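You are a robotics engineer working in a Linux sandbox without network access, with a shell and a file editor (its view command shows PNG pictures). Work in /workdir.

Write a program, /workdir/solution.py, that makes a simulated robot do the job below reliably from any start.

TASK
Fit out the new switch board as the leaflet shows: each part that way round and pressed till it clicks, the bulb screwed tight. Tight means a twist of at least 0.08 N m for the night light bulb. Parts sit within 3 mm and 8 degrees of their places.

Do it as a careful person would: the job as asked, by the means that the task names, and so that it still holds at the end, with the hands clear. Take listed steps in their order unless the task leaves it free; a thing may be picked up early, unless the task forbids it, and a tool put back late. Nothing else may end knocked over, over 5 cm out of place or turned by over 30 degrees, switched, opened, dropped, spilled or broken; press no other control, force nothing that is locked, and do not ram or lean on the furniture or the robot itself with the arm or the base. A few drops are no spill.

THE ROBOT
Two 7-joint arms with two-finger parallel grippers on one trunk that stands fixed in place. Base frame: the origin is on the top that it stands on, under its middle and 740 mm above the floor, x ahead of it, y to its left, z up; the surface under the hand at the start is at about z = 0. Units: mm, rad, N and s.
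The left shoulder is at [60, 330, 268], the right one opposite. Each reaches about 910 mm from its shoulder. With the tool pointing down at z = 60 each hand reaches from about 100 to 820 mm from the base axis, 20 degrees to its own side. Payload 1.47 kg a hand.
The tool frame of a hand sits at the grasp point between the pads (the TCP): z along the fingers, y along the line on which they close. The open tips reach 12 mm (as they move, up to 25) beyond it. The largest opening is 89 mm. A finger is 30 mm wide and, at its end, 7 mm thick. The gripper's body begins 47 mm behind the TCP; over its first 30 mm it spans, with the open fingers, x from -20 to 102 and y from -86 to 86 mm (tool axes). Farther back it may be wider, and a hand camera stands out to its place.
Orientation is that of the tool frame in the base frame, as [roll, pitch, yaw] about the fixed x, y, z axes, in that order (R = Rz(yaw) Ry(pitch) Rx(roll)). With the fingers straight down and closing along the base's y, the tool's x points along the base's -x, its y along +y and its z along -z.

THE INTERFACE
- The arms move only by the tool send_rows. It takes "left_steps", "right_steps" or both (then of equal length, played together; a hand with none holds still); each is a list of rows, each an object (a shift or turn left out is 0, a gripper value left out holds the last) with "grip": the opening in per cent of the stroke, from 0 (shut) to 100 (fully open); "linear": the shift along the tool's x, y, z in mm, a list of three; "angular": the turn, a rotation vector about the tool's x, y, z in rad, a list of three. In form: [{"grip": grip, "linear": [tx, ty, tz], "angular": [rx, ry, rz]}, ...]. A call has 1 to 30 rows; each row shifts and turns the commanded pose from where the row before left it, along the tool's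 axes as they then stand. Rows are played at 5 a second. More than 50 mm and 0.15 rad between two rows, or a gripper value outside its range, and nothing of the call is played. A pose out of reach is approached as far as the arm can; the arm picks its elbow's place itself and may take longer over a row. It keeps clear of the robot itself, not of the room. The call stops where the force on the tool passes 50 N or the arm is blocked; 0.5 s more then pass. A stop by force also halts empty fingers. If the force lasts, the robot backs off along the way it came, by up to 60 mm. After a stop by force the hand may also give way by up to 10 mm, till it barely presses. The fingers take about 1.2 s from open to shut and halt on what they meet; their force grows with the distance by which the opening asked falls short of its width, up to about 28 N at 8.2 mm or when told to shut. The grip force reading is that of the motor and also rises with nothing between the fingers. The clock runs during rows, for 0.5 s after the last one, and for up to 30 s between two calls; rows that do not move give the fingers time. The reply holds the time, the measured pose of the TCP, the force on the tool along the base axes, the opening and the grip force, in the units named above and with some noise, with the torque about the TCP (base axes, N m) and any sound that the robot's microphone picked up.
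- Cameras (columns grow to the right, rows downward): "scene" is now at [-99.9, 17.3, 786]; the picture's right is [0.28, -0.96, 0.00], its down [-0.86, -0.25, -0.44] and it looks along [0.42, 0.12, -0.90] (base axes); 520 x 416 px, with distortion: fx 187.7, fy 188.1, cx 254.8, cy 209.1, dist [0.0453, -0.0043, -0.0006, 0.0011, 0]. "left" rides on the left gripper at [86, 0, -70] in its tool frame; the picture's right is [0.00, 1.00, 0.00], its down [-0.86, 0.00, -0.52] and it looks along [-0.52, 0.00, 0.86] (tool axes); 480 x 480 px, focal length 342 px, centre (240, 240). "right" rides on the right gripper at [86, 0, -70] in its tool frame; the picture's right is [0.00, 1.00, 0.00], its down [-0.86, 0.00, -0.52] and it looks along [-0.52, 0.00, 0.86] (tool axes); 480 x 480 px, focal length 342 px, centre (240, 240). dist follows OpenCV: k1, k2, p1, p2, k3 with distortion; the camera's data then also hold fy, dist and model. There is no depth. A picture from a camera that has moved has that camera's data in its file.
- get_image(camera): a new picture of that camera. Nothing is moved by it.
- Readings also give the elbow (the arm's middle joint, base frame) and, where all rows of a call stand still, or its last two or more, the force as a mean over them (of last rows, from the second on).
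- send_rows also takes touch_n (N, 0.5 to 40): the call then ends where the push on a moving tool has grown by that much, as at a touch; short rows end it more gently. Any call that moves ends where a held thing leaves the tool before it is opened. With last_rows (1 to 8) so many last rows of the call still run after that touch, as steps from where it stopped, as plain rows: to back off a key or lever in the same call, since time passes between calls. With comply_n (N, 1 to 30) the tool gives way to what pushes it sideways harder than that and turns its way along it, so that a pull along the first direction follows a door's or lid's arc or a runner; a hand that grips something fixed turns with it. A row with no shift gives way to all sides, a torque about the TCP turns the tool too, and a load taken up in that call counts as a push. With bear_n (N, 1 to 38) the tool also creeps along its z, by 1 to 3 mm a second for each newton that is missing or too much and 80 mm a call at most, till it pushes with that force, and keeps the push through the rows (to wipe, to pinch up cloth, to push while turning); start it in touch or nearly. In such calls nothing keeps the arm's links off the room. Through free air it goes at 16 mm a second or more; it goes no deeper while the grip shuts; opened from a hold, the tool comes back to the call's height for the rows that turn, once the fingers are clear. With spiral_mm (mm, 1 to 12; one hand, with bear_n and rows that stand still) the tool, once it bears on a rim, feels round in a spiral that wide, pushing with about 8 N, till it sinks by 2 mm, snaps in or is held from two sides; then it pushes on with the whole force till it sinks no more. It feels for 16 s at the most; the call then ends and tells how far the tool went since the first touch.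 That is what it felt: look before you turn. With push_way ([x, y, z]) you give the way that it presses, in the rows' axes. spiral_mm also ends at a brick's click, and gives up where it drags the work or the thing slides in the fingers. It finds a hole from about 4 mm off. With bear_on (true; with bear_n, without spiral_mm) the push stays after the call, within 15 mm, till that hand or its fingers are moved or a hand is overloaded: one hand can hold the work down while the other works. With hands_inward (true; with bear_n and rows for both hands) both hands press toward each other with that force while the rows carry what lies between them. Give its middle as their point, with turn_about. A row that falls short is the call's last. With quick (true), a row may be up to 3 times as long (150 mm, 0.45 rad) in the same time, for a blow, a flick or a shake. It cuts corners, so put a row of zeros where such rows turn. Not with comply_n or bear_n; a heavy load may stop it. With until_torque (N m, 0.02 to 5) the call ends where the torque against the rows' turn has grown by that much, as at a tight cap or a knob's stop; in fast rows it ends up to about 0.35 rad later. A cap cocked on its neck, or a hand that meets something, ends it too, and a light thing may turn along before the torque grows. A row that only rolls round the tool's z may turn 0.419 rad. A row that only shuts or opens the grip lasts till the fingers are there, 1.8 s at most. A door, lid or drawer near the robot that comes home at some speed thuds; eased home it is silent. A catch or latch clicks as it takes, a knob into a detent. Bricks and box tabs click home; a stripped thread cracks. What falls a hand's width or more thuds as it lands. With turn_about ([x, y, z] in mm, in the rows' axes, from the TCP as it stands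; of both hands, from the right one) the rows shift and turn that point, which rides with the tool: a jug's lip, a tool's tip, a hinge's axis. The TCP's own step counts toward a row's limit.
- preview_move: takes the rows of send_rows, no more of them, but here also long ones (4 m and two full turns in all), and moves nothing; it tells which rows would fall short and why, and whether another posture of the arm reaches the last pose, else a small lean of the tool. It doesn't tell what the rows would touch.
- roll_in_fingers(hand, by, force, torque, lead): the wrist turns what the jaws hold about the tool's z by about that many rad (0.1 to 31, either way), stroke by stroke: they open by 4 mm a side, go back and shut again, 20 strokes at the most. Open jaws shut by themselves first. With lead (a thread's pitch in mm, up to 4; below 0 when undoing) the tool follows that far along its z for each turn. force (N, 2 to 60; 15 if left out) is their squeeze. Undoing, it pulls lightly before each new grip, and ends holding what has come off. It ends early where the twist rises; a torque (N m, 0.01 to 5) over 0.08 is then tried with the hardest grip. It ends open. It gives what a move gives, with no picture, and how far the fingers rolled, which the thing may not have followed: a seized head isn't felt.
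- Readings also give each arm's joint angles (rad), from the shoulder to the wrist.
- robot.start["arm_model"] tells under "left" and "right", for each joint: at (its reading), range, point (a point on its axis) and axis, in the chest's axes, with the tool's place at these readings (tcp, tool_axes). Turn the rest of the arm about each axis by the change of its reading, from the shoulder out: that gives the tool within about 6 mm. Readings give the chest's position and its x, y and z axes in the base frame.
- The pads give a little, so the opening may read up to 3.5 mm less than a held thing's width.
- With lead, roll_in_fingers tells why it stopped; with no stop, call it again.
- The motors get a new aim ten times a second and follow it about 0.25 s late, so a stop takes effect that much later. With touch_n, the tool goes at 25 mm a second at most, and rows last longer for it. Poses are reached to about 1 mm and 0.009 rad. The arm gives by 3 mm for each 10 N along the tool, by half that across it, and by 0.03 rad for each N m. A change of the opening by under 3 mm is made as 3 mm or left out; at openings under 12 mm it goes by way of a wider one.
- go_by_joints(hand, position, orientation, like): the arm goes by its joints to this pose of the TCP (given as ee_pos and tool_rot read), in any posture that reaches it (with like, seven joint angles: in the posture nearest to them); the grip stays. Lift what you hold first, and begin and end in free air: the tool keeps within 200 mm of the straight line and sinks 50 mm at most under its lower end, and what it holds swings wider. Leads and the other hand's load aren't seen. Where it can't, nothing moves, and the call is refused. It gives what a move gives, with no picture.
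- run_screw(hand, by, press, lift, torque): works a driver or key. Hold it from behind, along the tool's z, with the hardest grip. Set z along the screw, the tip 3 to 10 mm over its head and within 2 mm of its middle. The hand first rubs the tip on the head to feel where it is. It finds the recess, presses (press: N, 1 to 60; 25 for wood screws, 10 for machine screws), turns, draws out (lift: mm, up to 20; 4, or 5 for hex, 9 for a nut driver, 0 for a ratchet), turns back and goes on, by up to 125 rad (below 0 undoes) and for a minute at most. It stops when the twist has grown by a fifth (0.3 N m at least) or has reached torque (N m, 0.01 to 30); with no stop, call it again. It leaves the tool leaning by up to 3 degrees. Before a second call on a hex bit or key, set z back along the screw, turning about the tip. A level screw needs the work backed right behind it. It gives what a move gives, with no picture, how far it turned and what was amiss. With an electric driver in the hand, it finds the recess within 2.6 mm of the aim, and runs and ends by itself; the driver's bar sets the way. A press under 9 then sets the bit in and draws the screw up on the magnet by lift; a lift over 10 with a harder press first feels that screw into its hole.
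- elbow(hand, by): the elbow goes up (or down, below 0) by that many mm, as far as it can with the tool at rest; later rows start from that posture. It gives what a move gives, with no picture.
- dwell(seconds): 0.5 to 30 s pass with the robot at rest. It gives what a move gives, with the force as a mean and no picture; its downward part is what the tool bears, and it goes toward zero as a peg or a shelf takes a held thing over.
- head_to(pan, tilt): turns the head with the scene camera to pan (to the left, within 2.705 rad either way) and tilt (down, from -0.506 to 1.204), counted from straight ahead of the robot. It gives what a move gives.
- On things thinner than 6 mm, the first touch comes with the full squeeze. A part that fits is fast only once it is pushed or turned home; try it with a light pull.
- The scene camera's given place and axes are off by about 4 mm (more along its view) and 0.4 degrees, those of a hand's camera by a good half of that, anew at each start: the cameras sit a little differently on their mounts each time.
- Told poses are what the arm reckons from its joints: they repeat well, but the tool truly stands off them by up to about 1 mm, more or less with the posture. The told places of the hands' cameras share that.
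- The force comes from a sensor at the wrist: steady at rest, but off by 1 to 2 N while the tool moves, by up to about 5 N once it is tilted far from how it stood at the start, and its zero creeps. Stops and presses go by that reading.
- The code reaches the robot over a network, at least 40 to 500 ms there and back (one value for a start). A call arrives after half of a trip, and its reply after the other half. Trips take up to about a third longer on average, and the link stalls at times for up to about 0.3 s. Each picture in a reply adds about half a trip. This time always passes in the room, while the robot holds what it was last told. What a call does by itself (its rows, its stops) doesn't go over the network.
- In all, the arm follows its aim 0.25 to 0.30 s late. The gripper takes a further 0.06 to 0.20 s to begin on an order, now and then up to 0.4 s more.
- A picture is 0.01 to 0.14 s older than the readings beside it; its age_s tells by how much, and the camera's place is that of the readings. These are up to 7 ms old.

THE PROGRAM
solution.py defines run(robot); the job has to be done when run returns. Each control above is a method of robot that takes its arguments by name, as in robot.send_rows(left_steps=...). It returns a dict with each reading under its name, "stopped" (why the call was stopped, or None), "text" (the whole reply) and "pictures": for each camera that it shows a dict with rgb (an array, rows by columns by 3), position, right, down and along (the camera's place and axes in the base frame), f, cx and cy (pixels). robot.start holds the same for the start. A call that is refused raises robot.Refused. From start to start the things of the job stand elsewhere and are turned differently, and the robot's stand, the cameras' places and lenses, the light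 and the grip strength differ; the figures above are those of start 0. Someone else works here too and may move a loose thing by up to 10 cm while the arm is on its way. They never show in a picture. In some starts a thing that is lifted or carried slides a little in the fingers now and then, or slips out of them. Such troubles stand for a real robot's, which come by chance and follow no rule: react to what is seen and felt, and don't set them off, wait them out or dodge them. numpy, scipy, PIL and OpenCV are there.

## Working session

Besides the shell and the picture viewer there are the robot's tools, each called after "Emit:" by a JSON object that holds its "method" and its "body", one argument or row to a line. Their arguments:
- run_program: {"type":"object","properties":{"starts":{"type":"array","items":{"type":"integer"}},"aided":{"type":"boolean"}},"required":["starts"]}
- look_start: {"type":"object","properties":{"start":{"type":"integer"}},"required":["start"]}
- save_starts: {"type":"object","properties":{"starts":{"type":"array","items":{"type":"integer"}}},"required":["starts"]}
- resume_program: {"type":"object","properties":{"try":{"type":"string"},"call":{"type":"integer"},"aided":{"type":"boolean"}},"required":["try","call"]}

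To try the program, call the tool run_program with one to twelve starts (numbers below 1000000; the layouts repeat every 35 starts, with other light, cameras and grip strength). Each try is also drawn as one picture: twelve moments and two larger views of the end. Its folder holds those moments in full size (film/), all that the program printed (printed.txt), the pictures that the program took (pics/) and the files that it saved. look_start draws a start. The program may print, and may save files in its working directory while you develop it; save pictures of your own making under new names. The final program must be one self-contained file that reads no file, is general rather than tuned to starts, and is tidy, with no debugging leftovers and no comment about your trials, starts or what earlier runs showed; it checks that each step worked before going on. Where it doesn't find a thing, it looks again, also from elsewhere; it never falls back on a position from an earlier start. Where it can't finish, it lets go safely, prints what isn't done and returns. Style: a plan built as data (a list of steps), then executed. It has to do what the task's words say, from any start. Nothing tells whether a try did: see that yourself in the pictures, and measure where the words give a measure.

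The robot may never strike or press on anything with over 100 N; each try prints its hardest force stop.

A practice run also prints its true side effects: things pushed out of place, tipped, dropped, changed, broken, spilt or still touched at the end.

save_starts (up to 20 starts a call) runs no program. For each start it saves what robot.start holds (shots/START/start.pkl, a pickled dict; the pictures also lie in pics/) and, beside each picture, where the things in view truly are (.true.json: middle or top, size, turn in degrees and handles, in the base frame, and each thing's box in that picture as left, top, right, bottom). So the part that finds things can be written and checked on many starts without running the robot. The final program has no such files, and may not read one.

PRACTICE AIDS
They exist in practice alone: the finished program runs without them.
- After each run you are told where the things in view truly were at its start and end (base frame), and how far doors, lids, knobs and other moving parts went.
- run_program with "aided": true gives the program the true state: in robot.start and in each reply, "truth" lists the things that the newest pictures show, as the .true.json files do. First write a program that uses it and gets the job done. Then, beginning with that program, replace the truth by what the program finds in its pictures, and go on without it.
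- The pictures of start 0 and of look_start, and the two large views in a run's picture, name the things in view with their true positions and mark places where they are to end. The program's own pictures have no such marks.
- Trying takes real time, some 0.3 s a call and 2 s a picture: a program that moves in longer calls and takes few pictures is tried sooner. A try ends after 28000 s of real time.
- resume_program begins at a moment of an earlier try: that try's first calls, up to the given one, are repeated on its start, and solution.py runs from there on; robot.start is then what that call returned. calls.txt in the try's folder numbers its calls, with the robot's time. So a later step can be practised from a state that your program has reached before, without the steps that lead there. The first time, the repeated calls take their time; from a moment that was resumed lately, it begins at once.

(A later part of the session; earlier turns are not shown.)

View /workdir/v/scenes0.png

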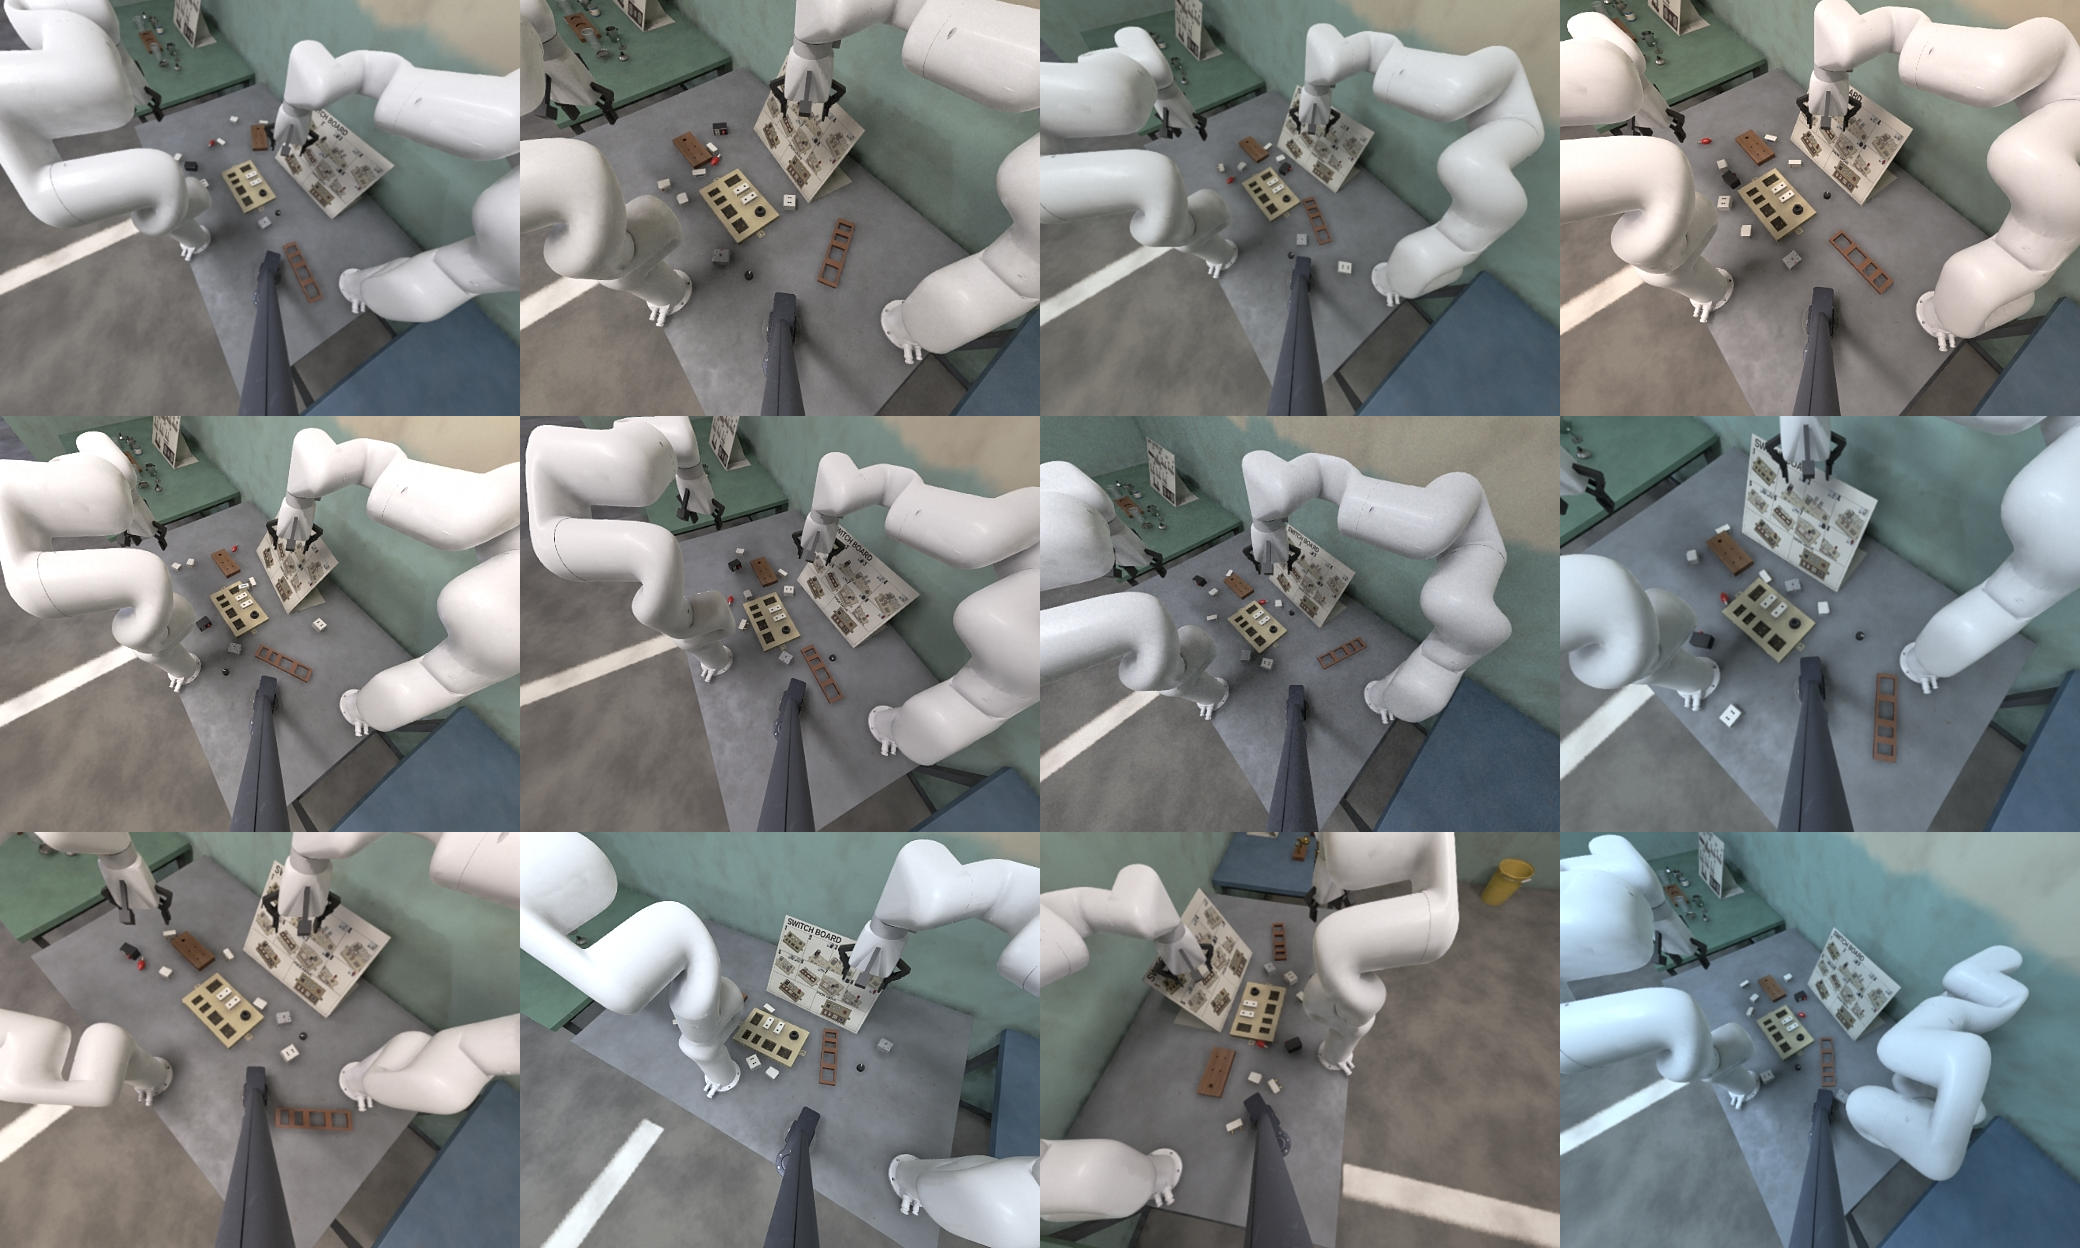

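View /workdir/v/scenes1.png

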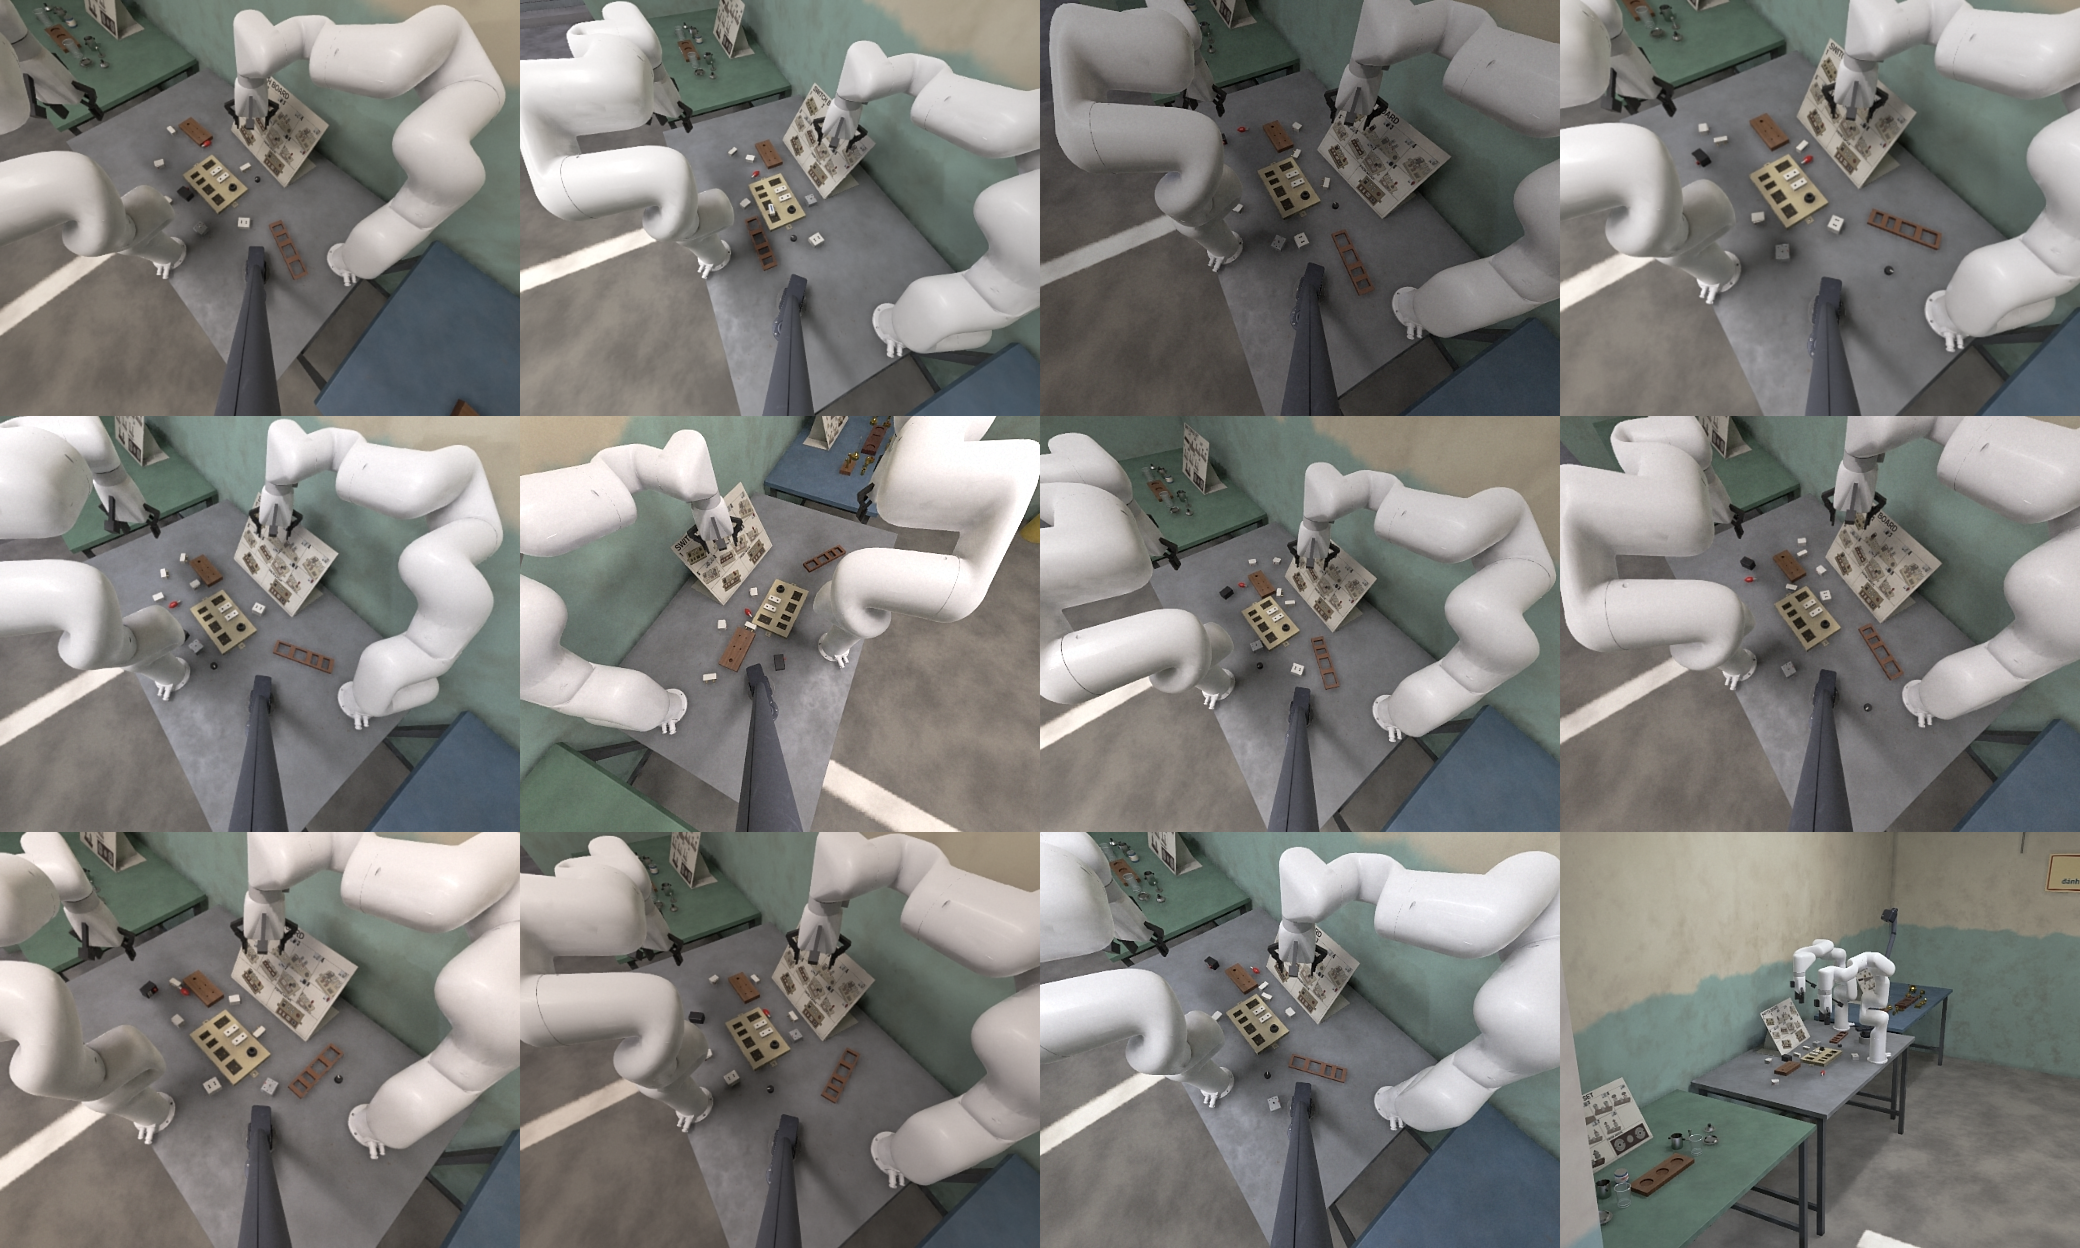

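View /workdir/v/scenes2.png

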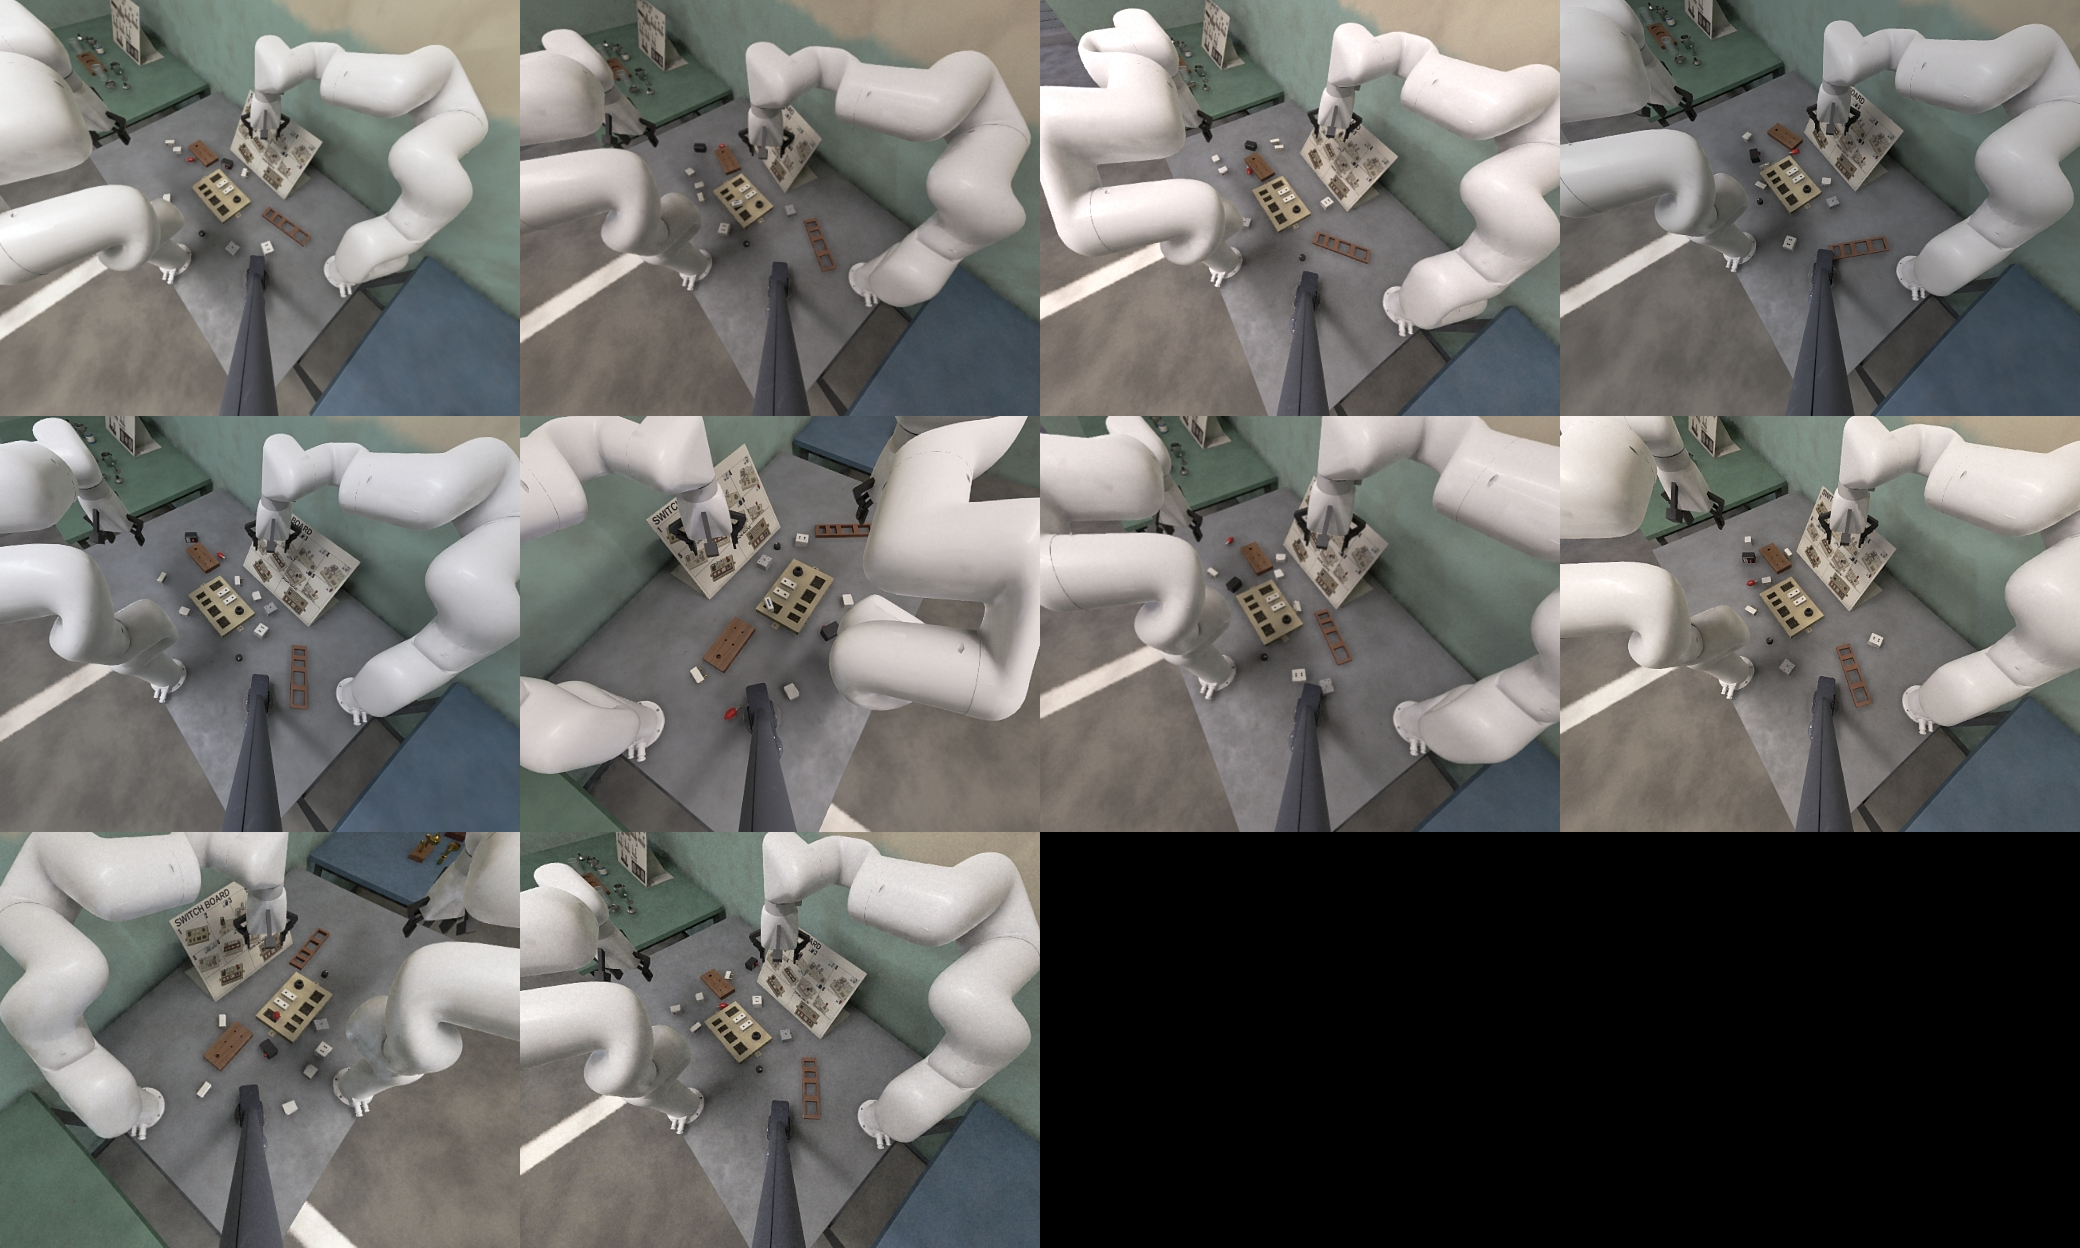

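```bash
cd /workdir; python3 -c "
import json,os,pickle
ab={'small circuit breaker':'brk','fuse carrier':'fuse','switch module':'sw','socket module':'sock','fan speed module':'fan','face frame':'frame','fan speed knob':'knob','night light bulb':'bulb','switch board leaflet':'leaf','parts block':'blk'}
for s in range(11,35):
    f=f'shots/{s}/pics/000_scene.true.json'
    if not os.path.exists(f): continue
    d=pickle.load(open(f'shots/{s}/start.pkl','rb'))
    print('==',s,[int(x) for x in d['left_ee_pos']],[int(x) for x in d['right_ee_pos']],d.get('head pan, tilt'),d['pictures']['scene']['position'],d['pictures']['scene']['f'])
    print('  ','; '.join(ab.get(t['name'],t['name'])+' %d,%d,%d y%d t%d'%(*t['centre'],t['yaw'],t['tilt']) for t in json.load(open(f))['things']))
"
```

```text
== 11 [367, 507, 332] [326, -330, 215] [0.176, 1.082] [-96.1  11.4 788.2] 188.9
   brk 550,194,17 y-127 t90; fuse 586,507,10 y55 t90; fuse 418,419,10 y89 t90; sw 504,430,12 y61 t90; sw 674,290,12 y-137 t90; sock 109,245,15 y-54 t0; fan 79,-69,21 y-117 t0; frame 224,9,8 y10 t0; knob 172,131,9 y-178 t0; bulb 444,172,12 y-177 t92; leaf 562,-33,133 y-138 t0; blk 587,361,12 y-135 t0
== 12 [370, 503, 360] [461, 29, 262] [0.038, 1.141] [-99.4   2.4 784.5] 202.8
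   brk 315,308,17 y-25 t90; fuse 669,438,10 y133 t90; fuse 456,61,10 y36 t90; sw 461,455,12 y-162 t90; sw 276,382,12 y-44 t90; sock 187,54,15 y88 t0; fan 158,222,21 y-125 t0; frame 95,-118,8 y-156 t0; knob 401,6,9 y38 t0; bulb 587,260,12 y-21 t92; leaf 587,-57,133 y-141 t0; blk 662,322,12 y-134 t0
== 13 [346, 538, 331] [500, 26, 280] [0.356, 1.051] [-97.1  23.4 790.3] 208.9
   brk 286,429,17 y-67 t90; fuse 574,508,10 y-106 t90; fuse 311,189,27 y123 t0; sw 310,314,12 y64 t90; sw 562,398,12 y3 t90; sock 252,-23,15 y-38 t0; fan 424,48,21 y-137 t0; frame 171,185,8 y43 t0; knob 232,63,9 y-8 t0; bulb 476,337,12 y71 t92; leaf 675,78,133 y-134 t0; blk 622,325,12 y-135 t0
== 14 [420, 484, 277] [462, 23, 317] [0.307, 1.096] [-99.   19.4 787.3] 222.0
   brk 509,565,17 y-132 t90; fuse 547,214,10 y-96 t90; fuse 436,50,10 y-87 t90; sw 215,352,12 y166 t90; sw 704,256,12 y157 t90; sock 162,72,15 y-137 t0; fan 129,147,21 y-8 t0; frame 149,-117,8 y37 t0; knob 346,-15,9 y-46 t0; bulb 611,496,12 y36 t92; leaf 552,-95,133 y-128 t0; blk 622,325,12 y-135 t0
== 15 [375, 519, 305] [497, 16, 259] [0.166, 1.072] [-95.2  10.8 788.9] 264.6
   brk 444,535,17 y156 t90; fuse 541,493,10 y26 t90; fuse 575,187,10 y-118 t90; sw 587,577,12 y-70 t90; sw 247,262,12 y-164 t90; sock 268,11,15 y165 t0; fan 145,156,21 y-163 t0; frame 296,-205,8 y-103 t0; knob 151,-165,9 y153 t0; bulb 512,153,12 y-117 t92; leaf 643,23,133 y-137 t0; blk 622,325,12 y-135 t0
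== 16 [421, 433, 318] [528, 25, 271] [0.14, 1.101] [-97.    8.8 787. ] 210.3
   brk 205,343,17 y78 t90; fuse 610,445,10 y100 t90; fuse 506,506,10 y114 t90; sw 462,350,12 y-136 t90; sw 375,490,12 y33 t90; sock 372,52,15 y-110 t0; fan 171,267,21 y-128 t0; frame 193,-142,8 y77 t0; knob 109,187,9 y142 t0; bulb 352,412,12 y-150 t92; leaf 575,-6,133 y-134 t0; blk 552,325,12 y-135 t0
== 17 [462, -27, 278] [338, -504, 360] [-0.347, 1.143] [-103.   -20.6  784.3] 199.0
   brk 70,-103,17 y-93 t90; fuse 105,170,10 y-13 t90; fuse 258,-35,10 y-45 t90; sw 416,-101,12 y74 t90; sw 307,73,12 y-109 t90; sock 279,-372,15 y-34 t0; fan 252,-477,21 y-46 t0; frame 491,-497,8 y102 t0; knob 318,-433,9 y-81 t0; bulb 324,-48,12 y92 t92; leaf 609,-58,133 y-51 t0; blk 183,40,12 y-43 t0
== 18 [326, 490, 360] [461, 29, 305] [0.154, 1.033] [-92.6  10.4 791.4] 195.2
   brk 507,452,17 y71 t90; fuse 491,117,10 y15 t90; fuse 553,179,10 y95 t90; sw 779,241,12 y164 t90; sw 746,376,12 y-159 t90; sock 161,30,15 y80 t0; fan 237,220,21 y-55 t0; frame 220,-76,8 y-159 t0; knob 158,188,9 y64 t0; bulb 572,383,12 y158 t92; leaf 585,-34,133 y-138 t0; blk 596,289,12 y-140 t0
== 19 [396, 387, 316] [462, 10, 349] [0.176, 1.112] [-98.1  11.  786.3] 210.8
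   brk 532,445,17 y-8 t90; fuse 439,216,10 y-170 t90; fuse 632,207,10 y42 t90; sw 712,227,12 y15 t90; sw 548,103,12 y136 t90; sock 410,59,15 y-157 t0; fan 72,142,21 y-139 t0; frame 210,-183,8 y-144 t0; knob -4,-152,9 y45 t0; bulb 445,409,12 y30 t92; leaf 548,-113,133 y-138 t0; blk 552,255,12 y-135 t0
== 20 [455, 451, 264] [462, 17, 304] [0.059, 1.08] [-95.1   3.9 788.3] 247.8
   brk 526,462,17 y-110 t90; fuse 364,24,10 y-131 t90; fuse 568,372,10 y-32 t90; sw 504,124,12 y11 t90; sw 391,324,12 y135 t90; sock 148,160,15 y-54 t0; fan 157,-25,21 y-28 t0; frame 229,-181,8 y-42 t0; knob 200,-252,9 y-70 t0; bulb 534,330,12 y156 t92; leaf 551,-66,133 y-134 t0; blk 552,255,12 y-135 t0
== 21 [416, 487, 309] [462, 21, 350] [0.227, 1.028] [-93.2  15.4 791.9] 224.2
   brk 408,467,17 y17 t90; fuse 692,283,10 y139 t90; fuse 505,70,10 y-48 t90; sw 636,476,12 y-124 t90; sw 246,359,12 y-144 t90; sock 176,232,15 y-42 t0; fan 410,38,21 y43 t0; frame 289,-158,8 y-20 t0; knob 171,86,9 y22 t0; bulb 499,181,12 y-28 t92; leaf 636,1,133 y-137 t0; blk 622,325,12 y-135 t0
== 22 [377, 517, 327] [386, 58, 297] [0.113, 1.133] [-99.   7. 785.] 202.3
   brk 643,519,17 y163 t90; fuse 542,240,10 y-126 t90; fuse 475,211,10 y-22 t90; sw 402,90,12 y130 t90; sw 348,410,12 y58 t90; sock 262,389,15 y172 t0; fan 6,98,21 y-153 t0; frame 162,-50,8 y80 t0; knob 110,143,9 y-85 t0; bulb 635,295,12 y161 t92; leaf 581,34,133 y-137 t0; blk 572,352,12 y-134 t0
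== 24 [451, 483, 338] [462, 9, 333] None [1353.8 3262.5 1242.2] 557.6
   brk 587,176,17 y-134 t90; fuse 515,126,10 y-147 t90; fuse 425,28,10 y-144 t90; sw 704,181,12 y129 t90; sw 738,503,12 y81 t90; sock 183,269,15 y83 t0; fan 338,-22,21 y30 t0; frame 146,-131,8 y-130 t0; bulb 450,454,12 y166 t92; leaf 539,-107,133 y-131 t0; blk 622,325,12 y-135 t0
== 25 [344, 474, 353] [494, 3, 270] [0.07, 1.096] [-96.3   4.4 787.2] 189.8
   brk 553,188,17 y171 t90; fuse 678,518,10 y8 t90; fuse 508,87,10 y82 t90; sw 634,465,12 y4 t90; sw 330,438,12 y100 t90; sock 128,-39,15 y-155 t0; fan 117,103,21 y-122 t0; frame 238,-115,8 y-126 t0; knob 176,246,9 y99 t0; bulb 573,386,12 y-3 t92; leaf 587,-29,133 y-135 t0; blk 622,325,12 y-135 t0
== 26 [405, 513, 300] [385, 69, 311] [0.072, 1.068] [-94.3   4.7 789. ] 193.9
   brk 680,475,17 y14 t90; fuse 369,384,10 y119 t90; fuse 335,210,27 y-158 t0; sw 433,414,12 y24 t90; sw 508,479,12 y-47 t90; sock 215,247,15 y-2 t0; fan 328,-31,21 y-158 t0; frame 189,-157,8 y-161 t0; knob 161,145,9 y150 t0; bulb 706,355,12 y17 t92; leaf 659,34,133 y-147 t0; blk 606,313,12 y-147 t0
== 27 [362, 456, 347] [495, 23, 319] [0.23, 1.037] [-93.8  15.5 791.2] 200.4
   brk 691,445,17 y5 t90; fuse 709,292,10 y20 t90; fuse 749,327,10 y27 t90; sw 488,522,12 y-137 t90; sw 550,590,12 y132 t90; sock 414,-15,15 y140 t0; fan 235,312,21 y-89 t0; frame 224,-102,8 y-98 t0; knob 145,42,9 y-9 t0; bulb 521,400,12 y132 t92; leaf 616,-39,133 y-137 t0; blk 557,355,12 y-131 t0
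== 28 [380, 515, 326] [461, 32, 258] [0.145, 1.129] [-99.1   8.9 785.1] 203.7
   brk 497,383,17 y-57 t90; fuse 348,316,10 y160 t90; fuse 441,324,16 y32 t124; sw 400,33,12 y176 t90; sw 607,455,12 y-121 t90; sock 103,140,15 y-10 t0; fan 300,-5,21 y121 t0; frame 123,-125,8 y-72 t0; knob 267,304,9 y-34 t0; bulb 549,207,12 y13 t92; leaf 595,-30,133 y-138 t0; blk 636,271,12 y-122 t0
== 29 [427, 477, 274] [462, 6, 263] [0.103, 1.108] [-97.3   6.5 786.4] 214.8
   brk 736,405,17 y-161 t90; fuse 504,136,10 y101 t90; fuse 485,484,10 y-101 t90; sw 428,49,12 y111 t90; sw 321,335,12 y163 t90; sock 268,14,15 y150 t0; fan 370,-15,21 y-52 t0; frame 111,-138,8 y180 t0; knob 152,87,9 y100 t0; bulb 643,240,12 y-19 t92; leaf 525,-88,133 y-134 t0; blk 622,325,12 y-135 t0
== 30 [390, 31, 285] [335, -358, 352] [-0.22, 1.126] [-99.7 -13.5 785.4] 263.1
   brk 215,-265,17 y27 t90; fuse 163,160,10 y114 t90; fuse 342,-92,27 y-84 t0; sw 308,-358,12 y-102 t90; sw 52,-97,12 y-80 t90; sock 602,-276,15 y65 t0; fan 529,-115,21 y136 t0; frame 621,-454,8 y-102 t0; knob 602,-179,9 y-64 t0; bulb 34,79,12 y-162 t92; blk 240,57,12 y-45 t0; leaf 632,7,133 y-49 t0
== 31 [402, 497, 270] [388, 48, 349] [0.243, 1.084] [-97.1  15.5 788.1] 227.6
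   brk 423,407,17 y78 t90; fuse 459,519,10 y-25 t90; fuse 378,127,16 y-64 t123; sw 522,236,12 y-58 t90; sw 613,254,12 y-171 t90; sock 112,52,15 y-71 t0; fan 98,-45,21 y-152 t0; frame 293,-35,8 y-147 t0; knob 150,189,9 y-175 t0; bulb 659,516,12 y-98 t92; blk 587,361,12 y-135 t0; leaf 626,51,133 y-134 t0
== 32 [417, 430, 350] [462, 8, 303] [0.155, 1.1] [-97.    9.9 787.1] 213.5
   brk 597,447,17 y-159 t90; fuse 328,351,10 y158 t90; fuse 663,274,10 y-47 t90; sw 484,329,12 y17 t90; sw 710,486,12 y104 t90; sock 267,-167,15 y-109 t0; fan 108,148,21 y64 t0; frame 126,-91,8 y-156 t0; knob 202,243,9 y-134 t0; bulb 464,391,12 y43 t92; leaf 606,20,133 y-136 t0; blk 622,325,12 y-135 t0
== 33 [454, -85, 251] [396, -503, 298] [-0.103, 1.145] [-99.8  -6.2 784.2] 245.3
   brk 209,-74,17 y131 t90; fuse 99,146,10 y-130 t90; fuse 336,80,10 y-93 t90; sw 121,-201,12 y40 t90; sw 13,-119,12 y-168 t90; sock 188,-258,15 y-47 t0; fan 281,-271,21 y-86 t0; frame 643,-301,8 y-42 t0; knob 506,-334,9 y-144 t0; bulb 323,-118,38 y170 t0; leaf 629,-11,133 y-53 t0; blk 240,57,12 y-45 t0
== 34 [405, 493, 267] [461, 28, 319] [0.068, 1.07] [-94.4   4.4 789. ] 217.4
   brk 758,176,17 y-110 t90; fuse 379,374,10 y-127 t90; fuse 675,279,10 y86 t90; sw 533,388,12 y111 t90; sw 461,476,12 y-162 t90; sock 527,126,15 y-172 t0; fan 359,-9,21 y-164 t0; frame 156,-107,8 y-178 t0; knob 210,86,9 y149 t0; bulb 497,281,12 y2 t92; leaf 575,-72,133 y-135 t0; blk 622,325,12 y-135 t0
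```

```bash
cd /workdir; python3 -c "
from PIL import Image
W=Image.new('RGB',(960*2,960))
for i,s in enumerate([1,19]):
    W.paste(Image.open(f'shots/{s}/pics/000_right.png').rotate(180).resize((960,960),Image.LANCZOS),(960*i,0))
W.save('v/a.png')
import pickle
d=pickle.load(open('shots/24/start.pkl','rb')); print(d['text'])
"
```

```text
time_s: 0.0
left_ee_pos: [451.3, 483.4, 338.2]
left_tool_rot: [-3.14, 0.002, -3.138]
left_force: [0.0, 0.0, 0.0]
left_wrist_torque: [0.0, 0.0, 0.0]
left_width: 88.8
left_grasp_force: 0.0
left_joint angles: [-0.911, -0.227, 0.473, 1.936, 0.106, 1.41, 2.677]
left_elbow: [65.8, 299.0, 564.1]
right_ee_pos: [462.2, 9.3, 333.6]
right_tool_rot: [3.141, 0.0, -3.141]
right_force: [0.0, 0.0, 0.0]
right_wrist_torque: [0.0, 0.0, 0.0]
right_width: 88.8
right_grasp_force: 0.2
right_joint angles: [0.515, 0.171, 0.209, 1.534, -0.035, 1.44, -2.417]
right_elbow: [141.9, -271.0, 548.0]
chest position: [0.1, -0.1, 268.1]
chest axes: [[1.0, 0.0, 0.0], [0.0, 1.0, 0.0], [0.0, 0.0, 1.0]]
```

View /workdir/v/a.png

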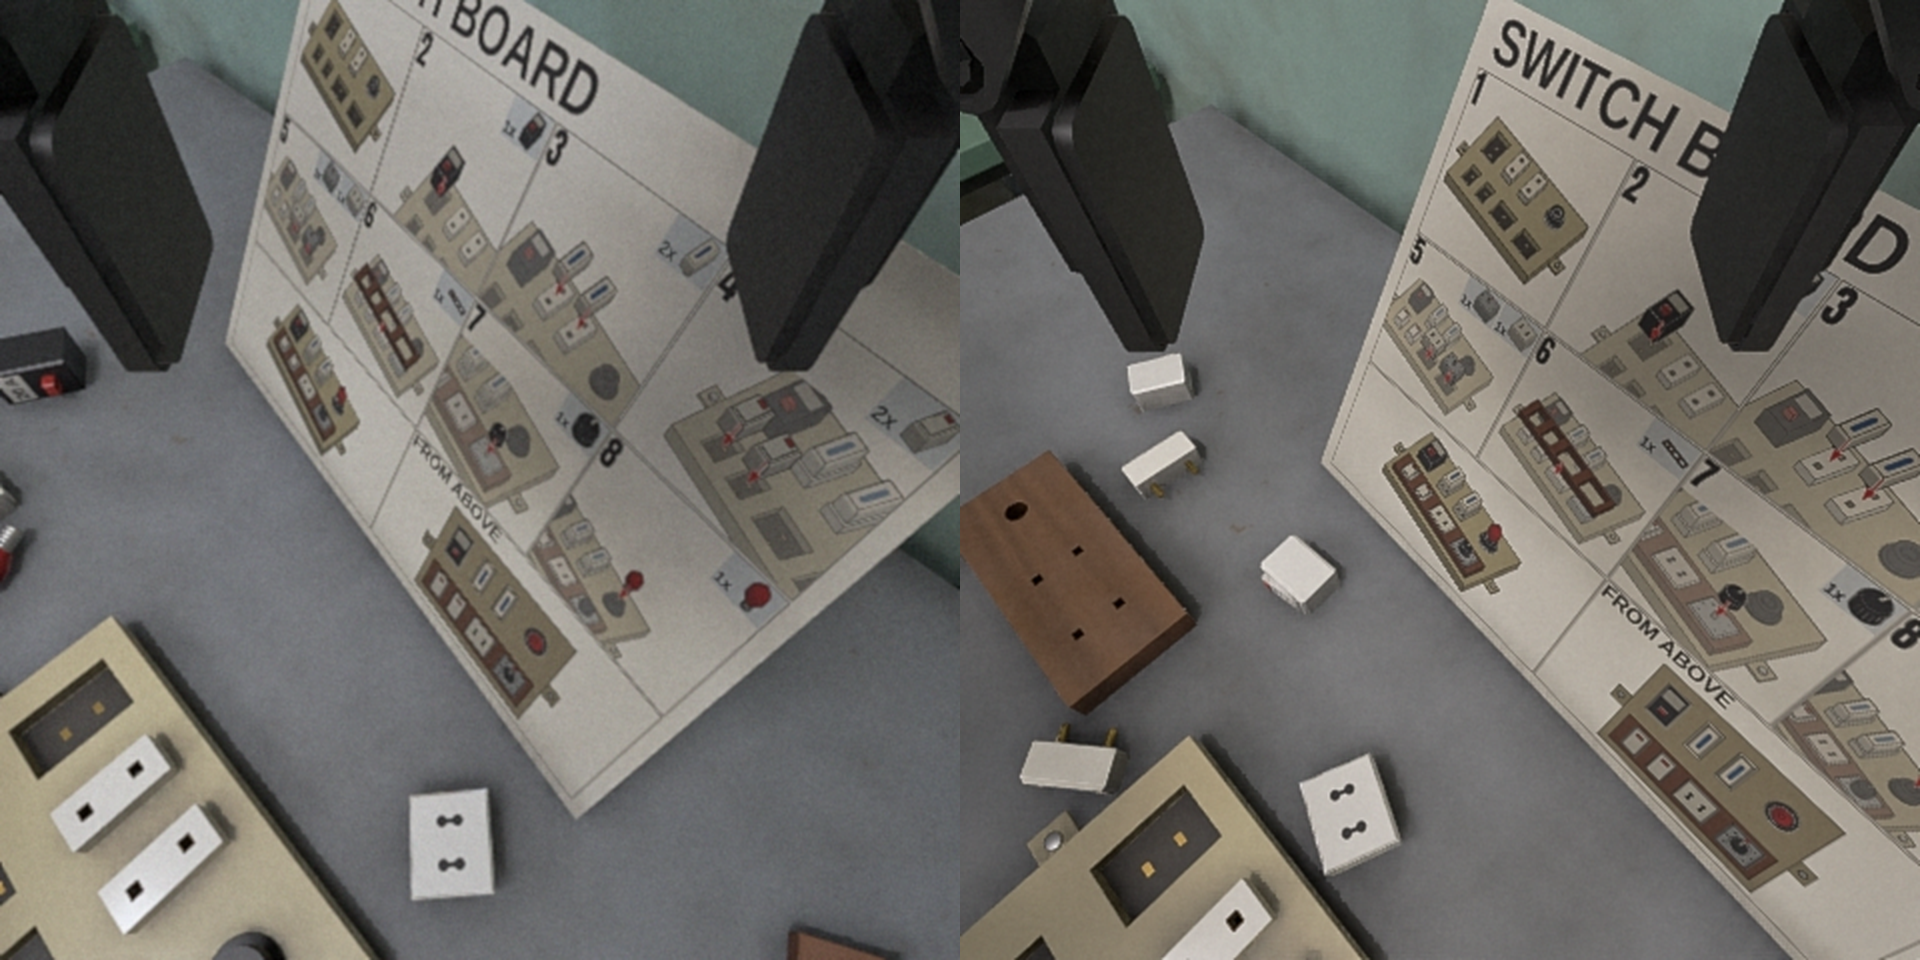

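```bash
cd /workdir; mkdir -p dev; cat > dev/base0.py <<'EOF'
import time, math, pickle
import numpy as np, cv2
from scipy.spatial.transform import Rotation as Rot

CAM_T = np.array([86., 0, -70])
CAM_R = np.array([[0, 1, 0], [-0.857, 0, -0.516], [-0.516, 0, 0.857]]).T
def unit(v):
    v = np.asarray(v, float); return v/np.linalg.norm(v)
def rz(a):
    return Rot.from_rotvec([0,0,a]).as_matrix()
class Bot:
    def __init__(s, robot):
        s.r = robot; s.last = robot.start
    def pose(s, h):
        return np.array(s.last[h+'_ee_pos'], float), Rot.from_euler('xyz', s.last[h+'_tool_rot']).as_matrix()
    def rows(s, p0, R0, p1, R1, step=40., turn=0.13):
        rv = Rot.from_matrix(R0.T@R1).as_rotvec()
        n = max(1, int(math.ceil(max(np.linalg.norm(p1-p0)/step, np.linalg.norm(rv)/turn))))
        out = []; R = R0
        for i in range(n):
            out.append({'linear': list(map(float, R.T@(p1-p0)/n)), 'angular': list(map(float, rv/n))})
            R = R@Rot.from_rotvec(rv/n).as_matrix()
        return out
    def send(s, h, rows, **kw):
        for i in range(0, len(rows), 30):
            s.last = s.r.send_rows(**{h+'_steps': rows[i:i+30]}, **kw)
            if s.last['stopped']:
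                print('STOP', s.last['stopped']); break
        return s.last
    def move(s, h, p, R=None, step=40., turn=0.13, **kw):
        p0, R0 = s.pose(h)
        if R is None: R = R0
        r = s.send(h, s.rows(p0, R0, np.array(p, float), R, step, turn), **kw)
        p1, R1 = s.pose(h)
        print('move', h, np.round(p), 'err', np.round(p1-p, 1), np.round(Rot.from_matrix(R.T@R1).as_rotvec(), 3), r[h+'_joint angles'], r['time_s'])
        return r
    def grip(s, h, g):
        return s.send(h, [{'grip': g}])
    def pic(s, h):
        r = s.r.get_image(camera=h)
        return r
def look_pose(target, along, dist, up):
    """tool pose so that the camera looks at target; picture's down is toward -up"""
    z = unit(along); y = -np.array(up, float); y = unit(y - z*(y@z)); x = np.cross(y, z)
    Rc = np.array([x, y, z]).T
    U, _, Vt = np.linalg.svd(Rc@CAM_R.T); R = U@Vt
    return np.array(target) - z*dist - R@CAM_T, R
EOF
cat dev/base0.py > solution.py; cat >> solution.py <<'EOF'
def run(robot):
    b = Bot(robot)
    T = {t['name']: t for t in robot.start['truth']}
    print(robot.start['truth'])
    print([a for a in dir(robot)])
    L = T['switch board leaflet']; Rl = rz(math.radians(L['yaw'])); c = np.array(L['centre'])
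    ex, ey = Rl[:,0], Rl[:,1]
    t = math.radians(62)
    up = ey*math.cos(t) + np.array([0,0,math.sin(t)]); n = -ey*math.sin(t) + np.array([0,0,math.cos(t)])
    mid = c - ey*25
    p, R = b.pose('right')
    b.move('right', p+[0,0,100])
    r = b.move('right', [200,-500,420])
    print(r['text']); print(r.keys(), r['pictures'].keys())
    p, R = look_pose(mid, -n, 330, -up)
    b.move('left', p, R)
    r = b.pic('left'); print(r['text']); print(r.keys())
    for v in (70, -10, -85):
        for u in ((-140, -45, 45, 140) if v!=-10 else (140,45,-45,-140)):
            p, R = look_pose(mid+ex*u+up*v, unit(-n+[0,0,-0.3]), 175, -up)
            b.move('left', p, R)
            b.pic('left')
    b.pic('scene')
EOF
```

```text
(no output)
```

Emit:
{"method": "run_program", "body": {
  "starts": [0],
  "aided": true
}}

```text
start 0: the program ran to its end; ended at 25 s after 29 calls; force stops 0; side effects: none; picture: runs/004_start0/film.png
truly, at the start (base frame, mm): small circuit breaker middle [405.0, 500.0, 17.0], turned 24.0 degrees; fuse carrier middle [796.0, 228.0, 10.0], turned 7.0 degrees; fuse carrier middle [603.0, 409.0, 10.0], turned 157.0 degrees; switch module middle [433.0, 589.0, 12.0], turned 84.0 degrees; switch module middle [775.0, 397.0, 12.0], turned 176.0 degrees; socket module middle [316.0, 396.0, 15.0], turned 49.0 degrees; fan speed module middle [205.0, 65.0, 21.0], turned -40.0 degrees; face frame middle [59.0, -123.0, 8.0], turned -142.0 degrees; fan speed knob middle [274.0, 20.0, 9.0], turned 156.0 degrees; night light bulb middle [574.0, 459.0, 12.0], turned 66.0 degrees; switch board leaflet middle [519.0, -115.0, 133.0], turned -130.0 degrees; parts block middle [686.0, 225.0, 12.0], turned -160.0 degrees
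truly, at the end (base frame, mm): small circuit breaker middle [405.0, 500.0, 17.0], turned 24.0 degrees; fuse carrier middle [796.0, 228.0, 10.0], turned 7.0 degrees; fuse carrier middle [603.0, 409.0, 10.0], turned 157.0 degrees; switch module middle [433.0, 589.0, 12.0], turned 84.0 degrees; switch module middle [775.0, 397.0, 12.0], turned 176.0 degrees; socket module middle [316.0, 396.0, 15.0], turned 49.0 degrees; face frame middle [59.0, -123.0, 8.0], turned -142.0 degrees; night light bulb middle [574.0, 459.0, 12.0], turned 66.0 degrees; switch board leaflet middle [519.0, -115.0, 133.0], turned -130.0 degrees
p_force: 0.0
right_joint angles: [0.96, -1.326, -0.449, 2.012, -0.614, 2.327, -2.749]
right_elbow: [-78.0, -566.9, 385.0]
right joints allow a turn about the tool's z of: [6.283, -0.873]
chest position: [0.1, 0.1, 268.0]
chest axes: [[1.0, 0.0, 0.0], [0.0, 1.0, 0.0], [0.0, 0.0, 1.0]]
head pan, tilt: [0.279, 1.117]
dict_keys(['stopped', 'text', 'time_s', 'left_ee_pos', 'left_tool_rot', 'left_force', 'left_wrist_torque', 'left_width', 'left_grasp_force', 'left_joint angles', 'left_elbow', 'right_ee_pos', 'right_tool_rot', 'right_force', 'right_wrist_torque', 'right_width', 'right_grasp_force', 'right_joint angles', 'right_elbow', "right joints allow a turn about the tool's z of", 'chest position', 'chest axes', 'head pan, tilt', 'truth', 'pictures']) dict_keys([])
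move left [361.  18. 272.] err [ 0.1 -0.6 -0.1] [-0.004  0.002 -0.001] [-0.375, -1.005, 0.988, 2.494, 1.114, 0.974, 2.484] 8.4
taken
dict_keys(['stopped', 'text', 'taken', 'truth', 'pictures'])
move left [593.   6. 270.] err [-0.4 -0.2  0.3] [ 0.007 -0.002  0.001] [-1.609, -0.712, 1.765, 1.616, 0.911, 1.162, 2.463] 10.3
move left [532. -67. 270.] err [ 0.1 -0.1 -0.7] [ 0.    -0.001 -0.001] [-1.389, -0.744, 1.703, 1.655, 0.901, 1.145, 2.621] 11.9
move left [ 474. -136.  270.] err [0.6 0.9 0.1] [-0.005 -0.001 -0.003] [-1.253, -0.796, 1.686, 1.62, 0.902, 1.159, 2.782] 13.2
move left [ 413. -209.  270.] err [-0.   0.5 -0.4] [-0.001 -0.     0.003] [-1.187, -0.864, 1.712, 1.504, 0.911, 1.199, 2.957] 14.6
move left [ 384. -185.  199.] err [ 0.  -0.1  0.4] [ 0.001 -0.002  0.003] [-1.019, -0.866, 1.726, 1.789, 0.972, 1.007, 2.89] 15.7
move left [ 445. -112.  199.] err [-0.2  0.   0.2] [ 0.001  0.001 -0.001] [-1.103, -0.799, 1.695, 1.892, 0.981, 0.977, 2.7] 17.1
move left [503. -43. 199.] err [-0.4 -0.5 -0.1] [ 0.003  0.001 -0.001] [-1.248, -0.747, 1.698, 1.923, 0.988, 0.97, 2.522] 18.4
move left [564.  30. 199.] err [ 0.7 -0.7 -0.3] [0.001 0.003 0.001] [-1.48, -0.721, 1.749, 1.881, 0.997, 0.993, 2.347] 19.8
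move left [537.  52. 133.] err [-0.5  0.5 -0. ] [-0.001  0.001  0.001] [-1.431, -0.705, 1.815, 2.084, 1.107, 0.822, 2.225] 20.9
move left [476. -20. 133.] err [0.  0.2 0.4] [-0.006  0.001 -0.001] [-1.187, -0.74, 1.768, 2.119, 1.098, 0.799, 2.423] 22.3
move left [418. -89. 133.] err [ 0.1  0.4 -0.6] [ 0.001 -0.005 -0.001] [-1.025, -0.794, 1.768, 2.093, 1.098, 0.798, 2.611] 23.6
move left [ 357. -162.  133.] err [ 0.  -0.2  0.5] [-0.002  0.001 -0.001] [-0.927, -0.88, 1.791, 1.981, 1.068, 0.85, 2.838] 25.0
```

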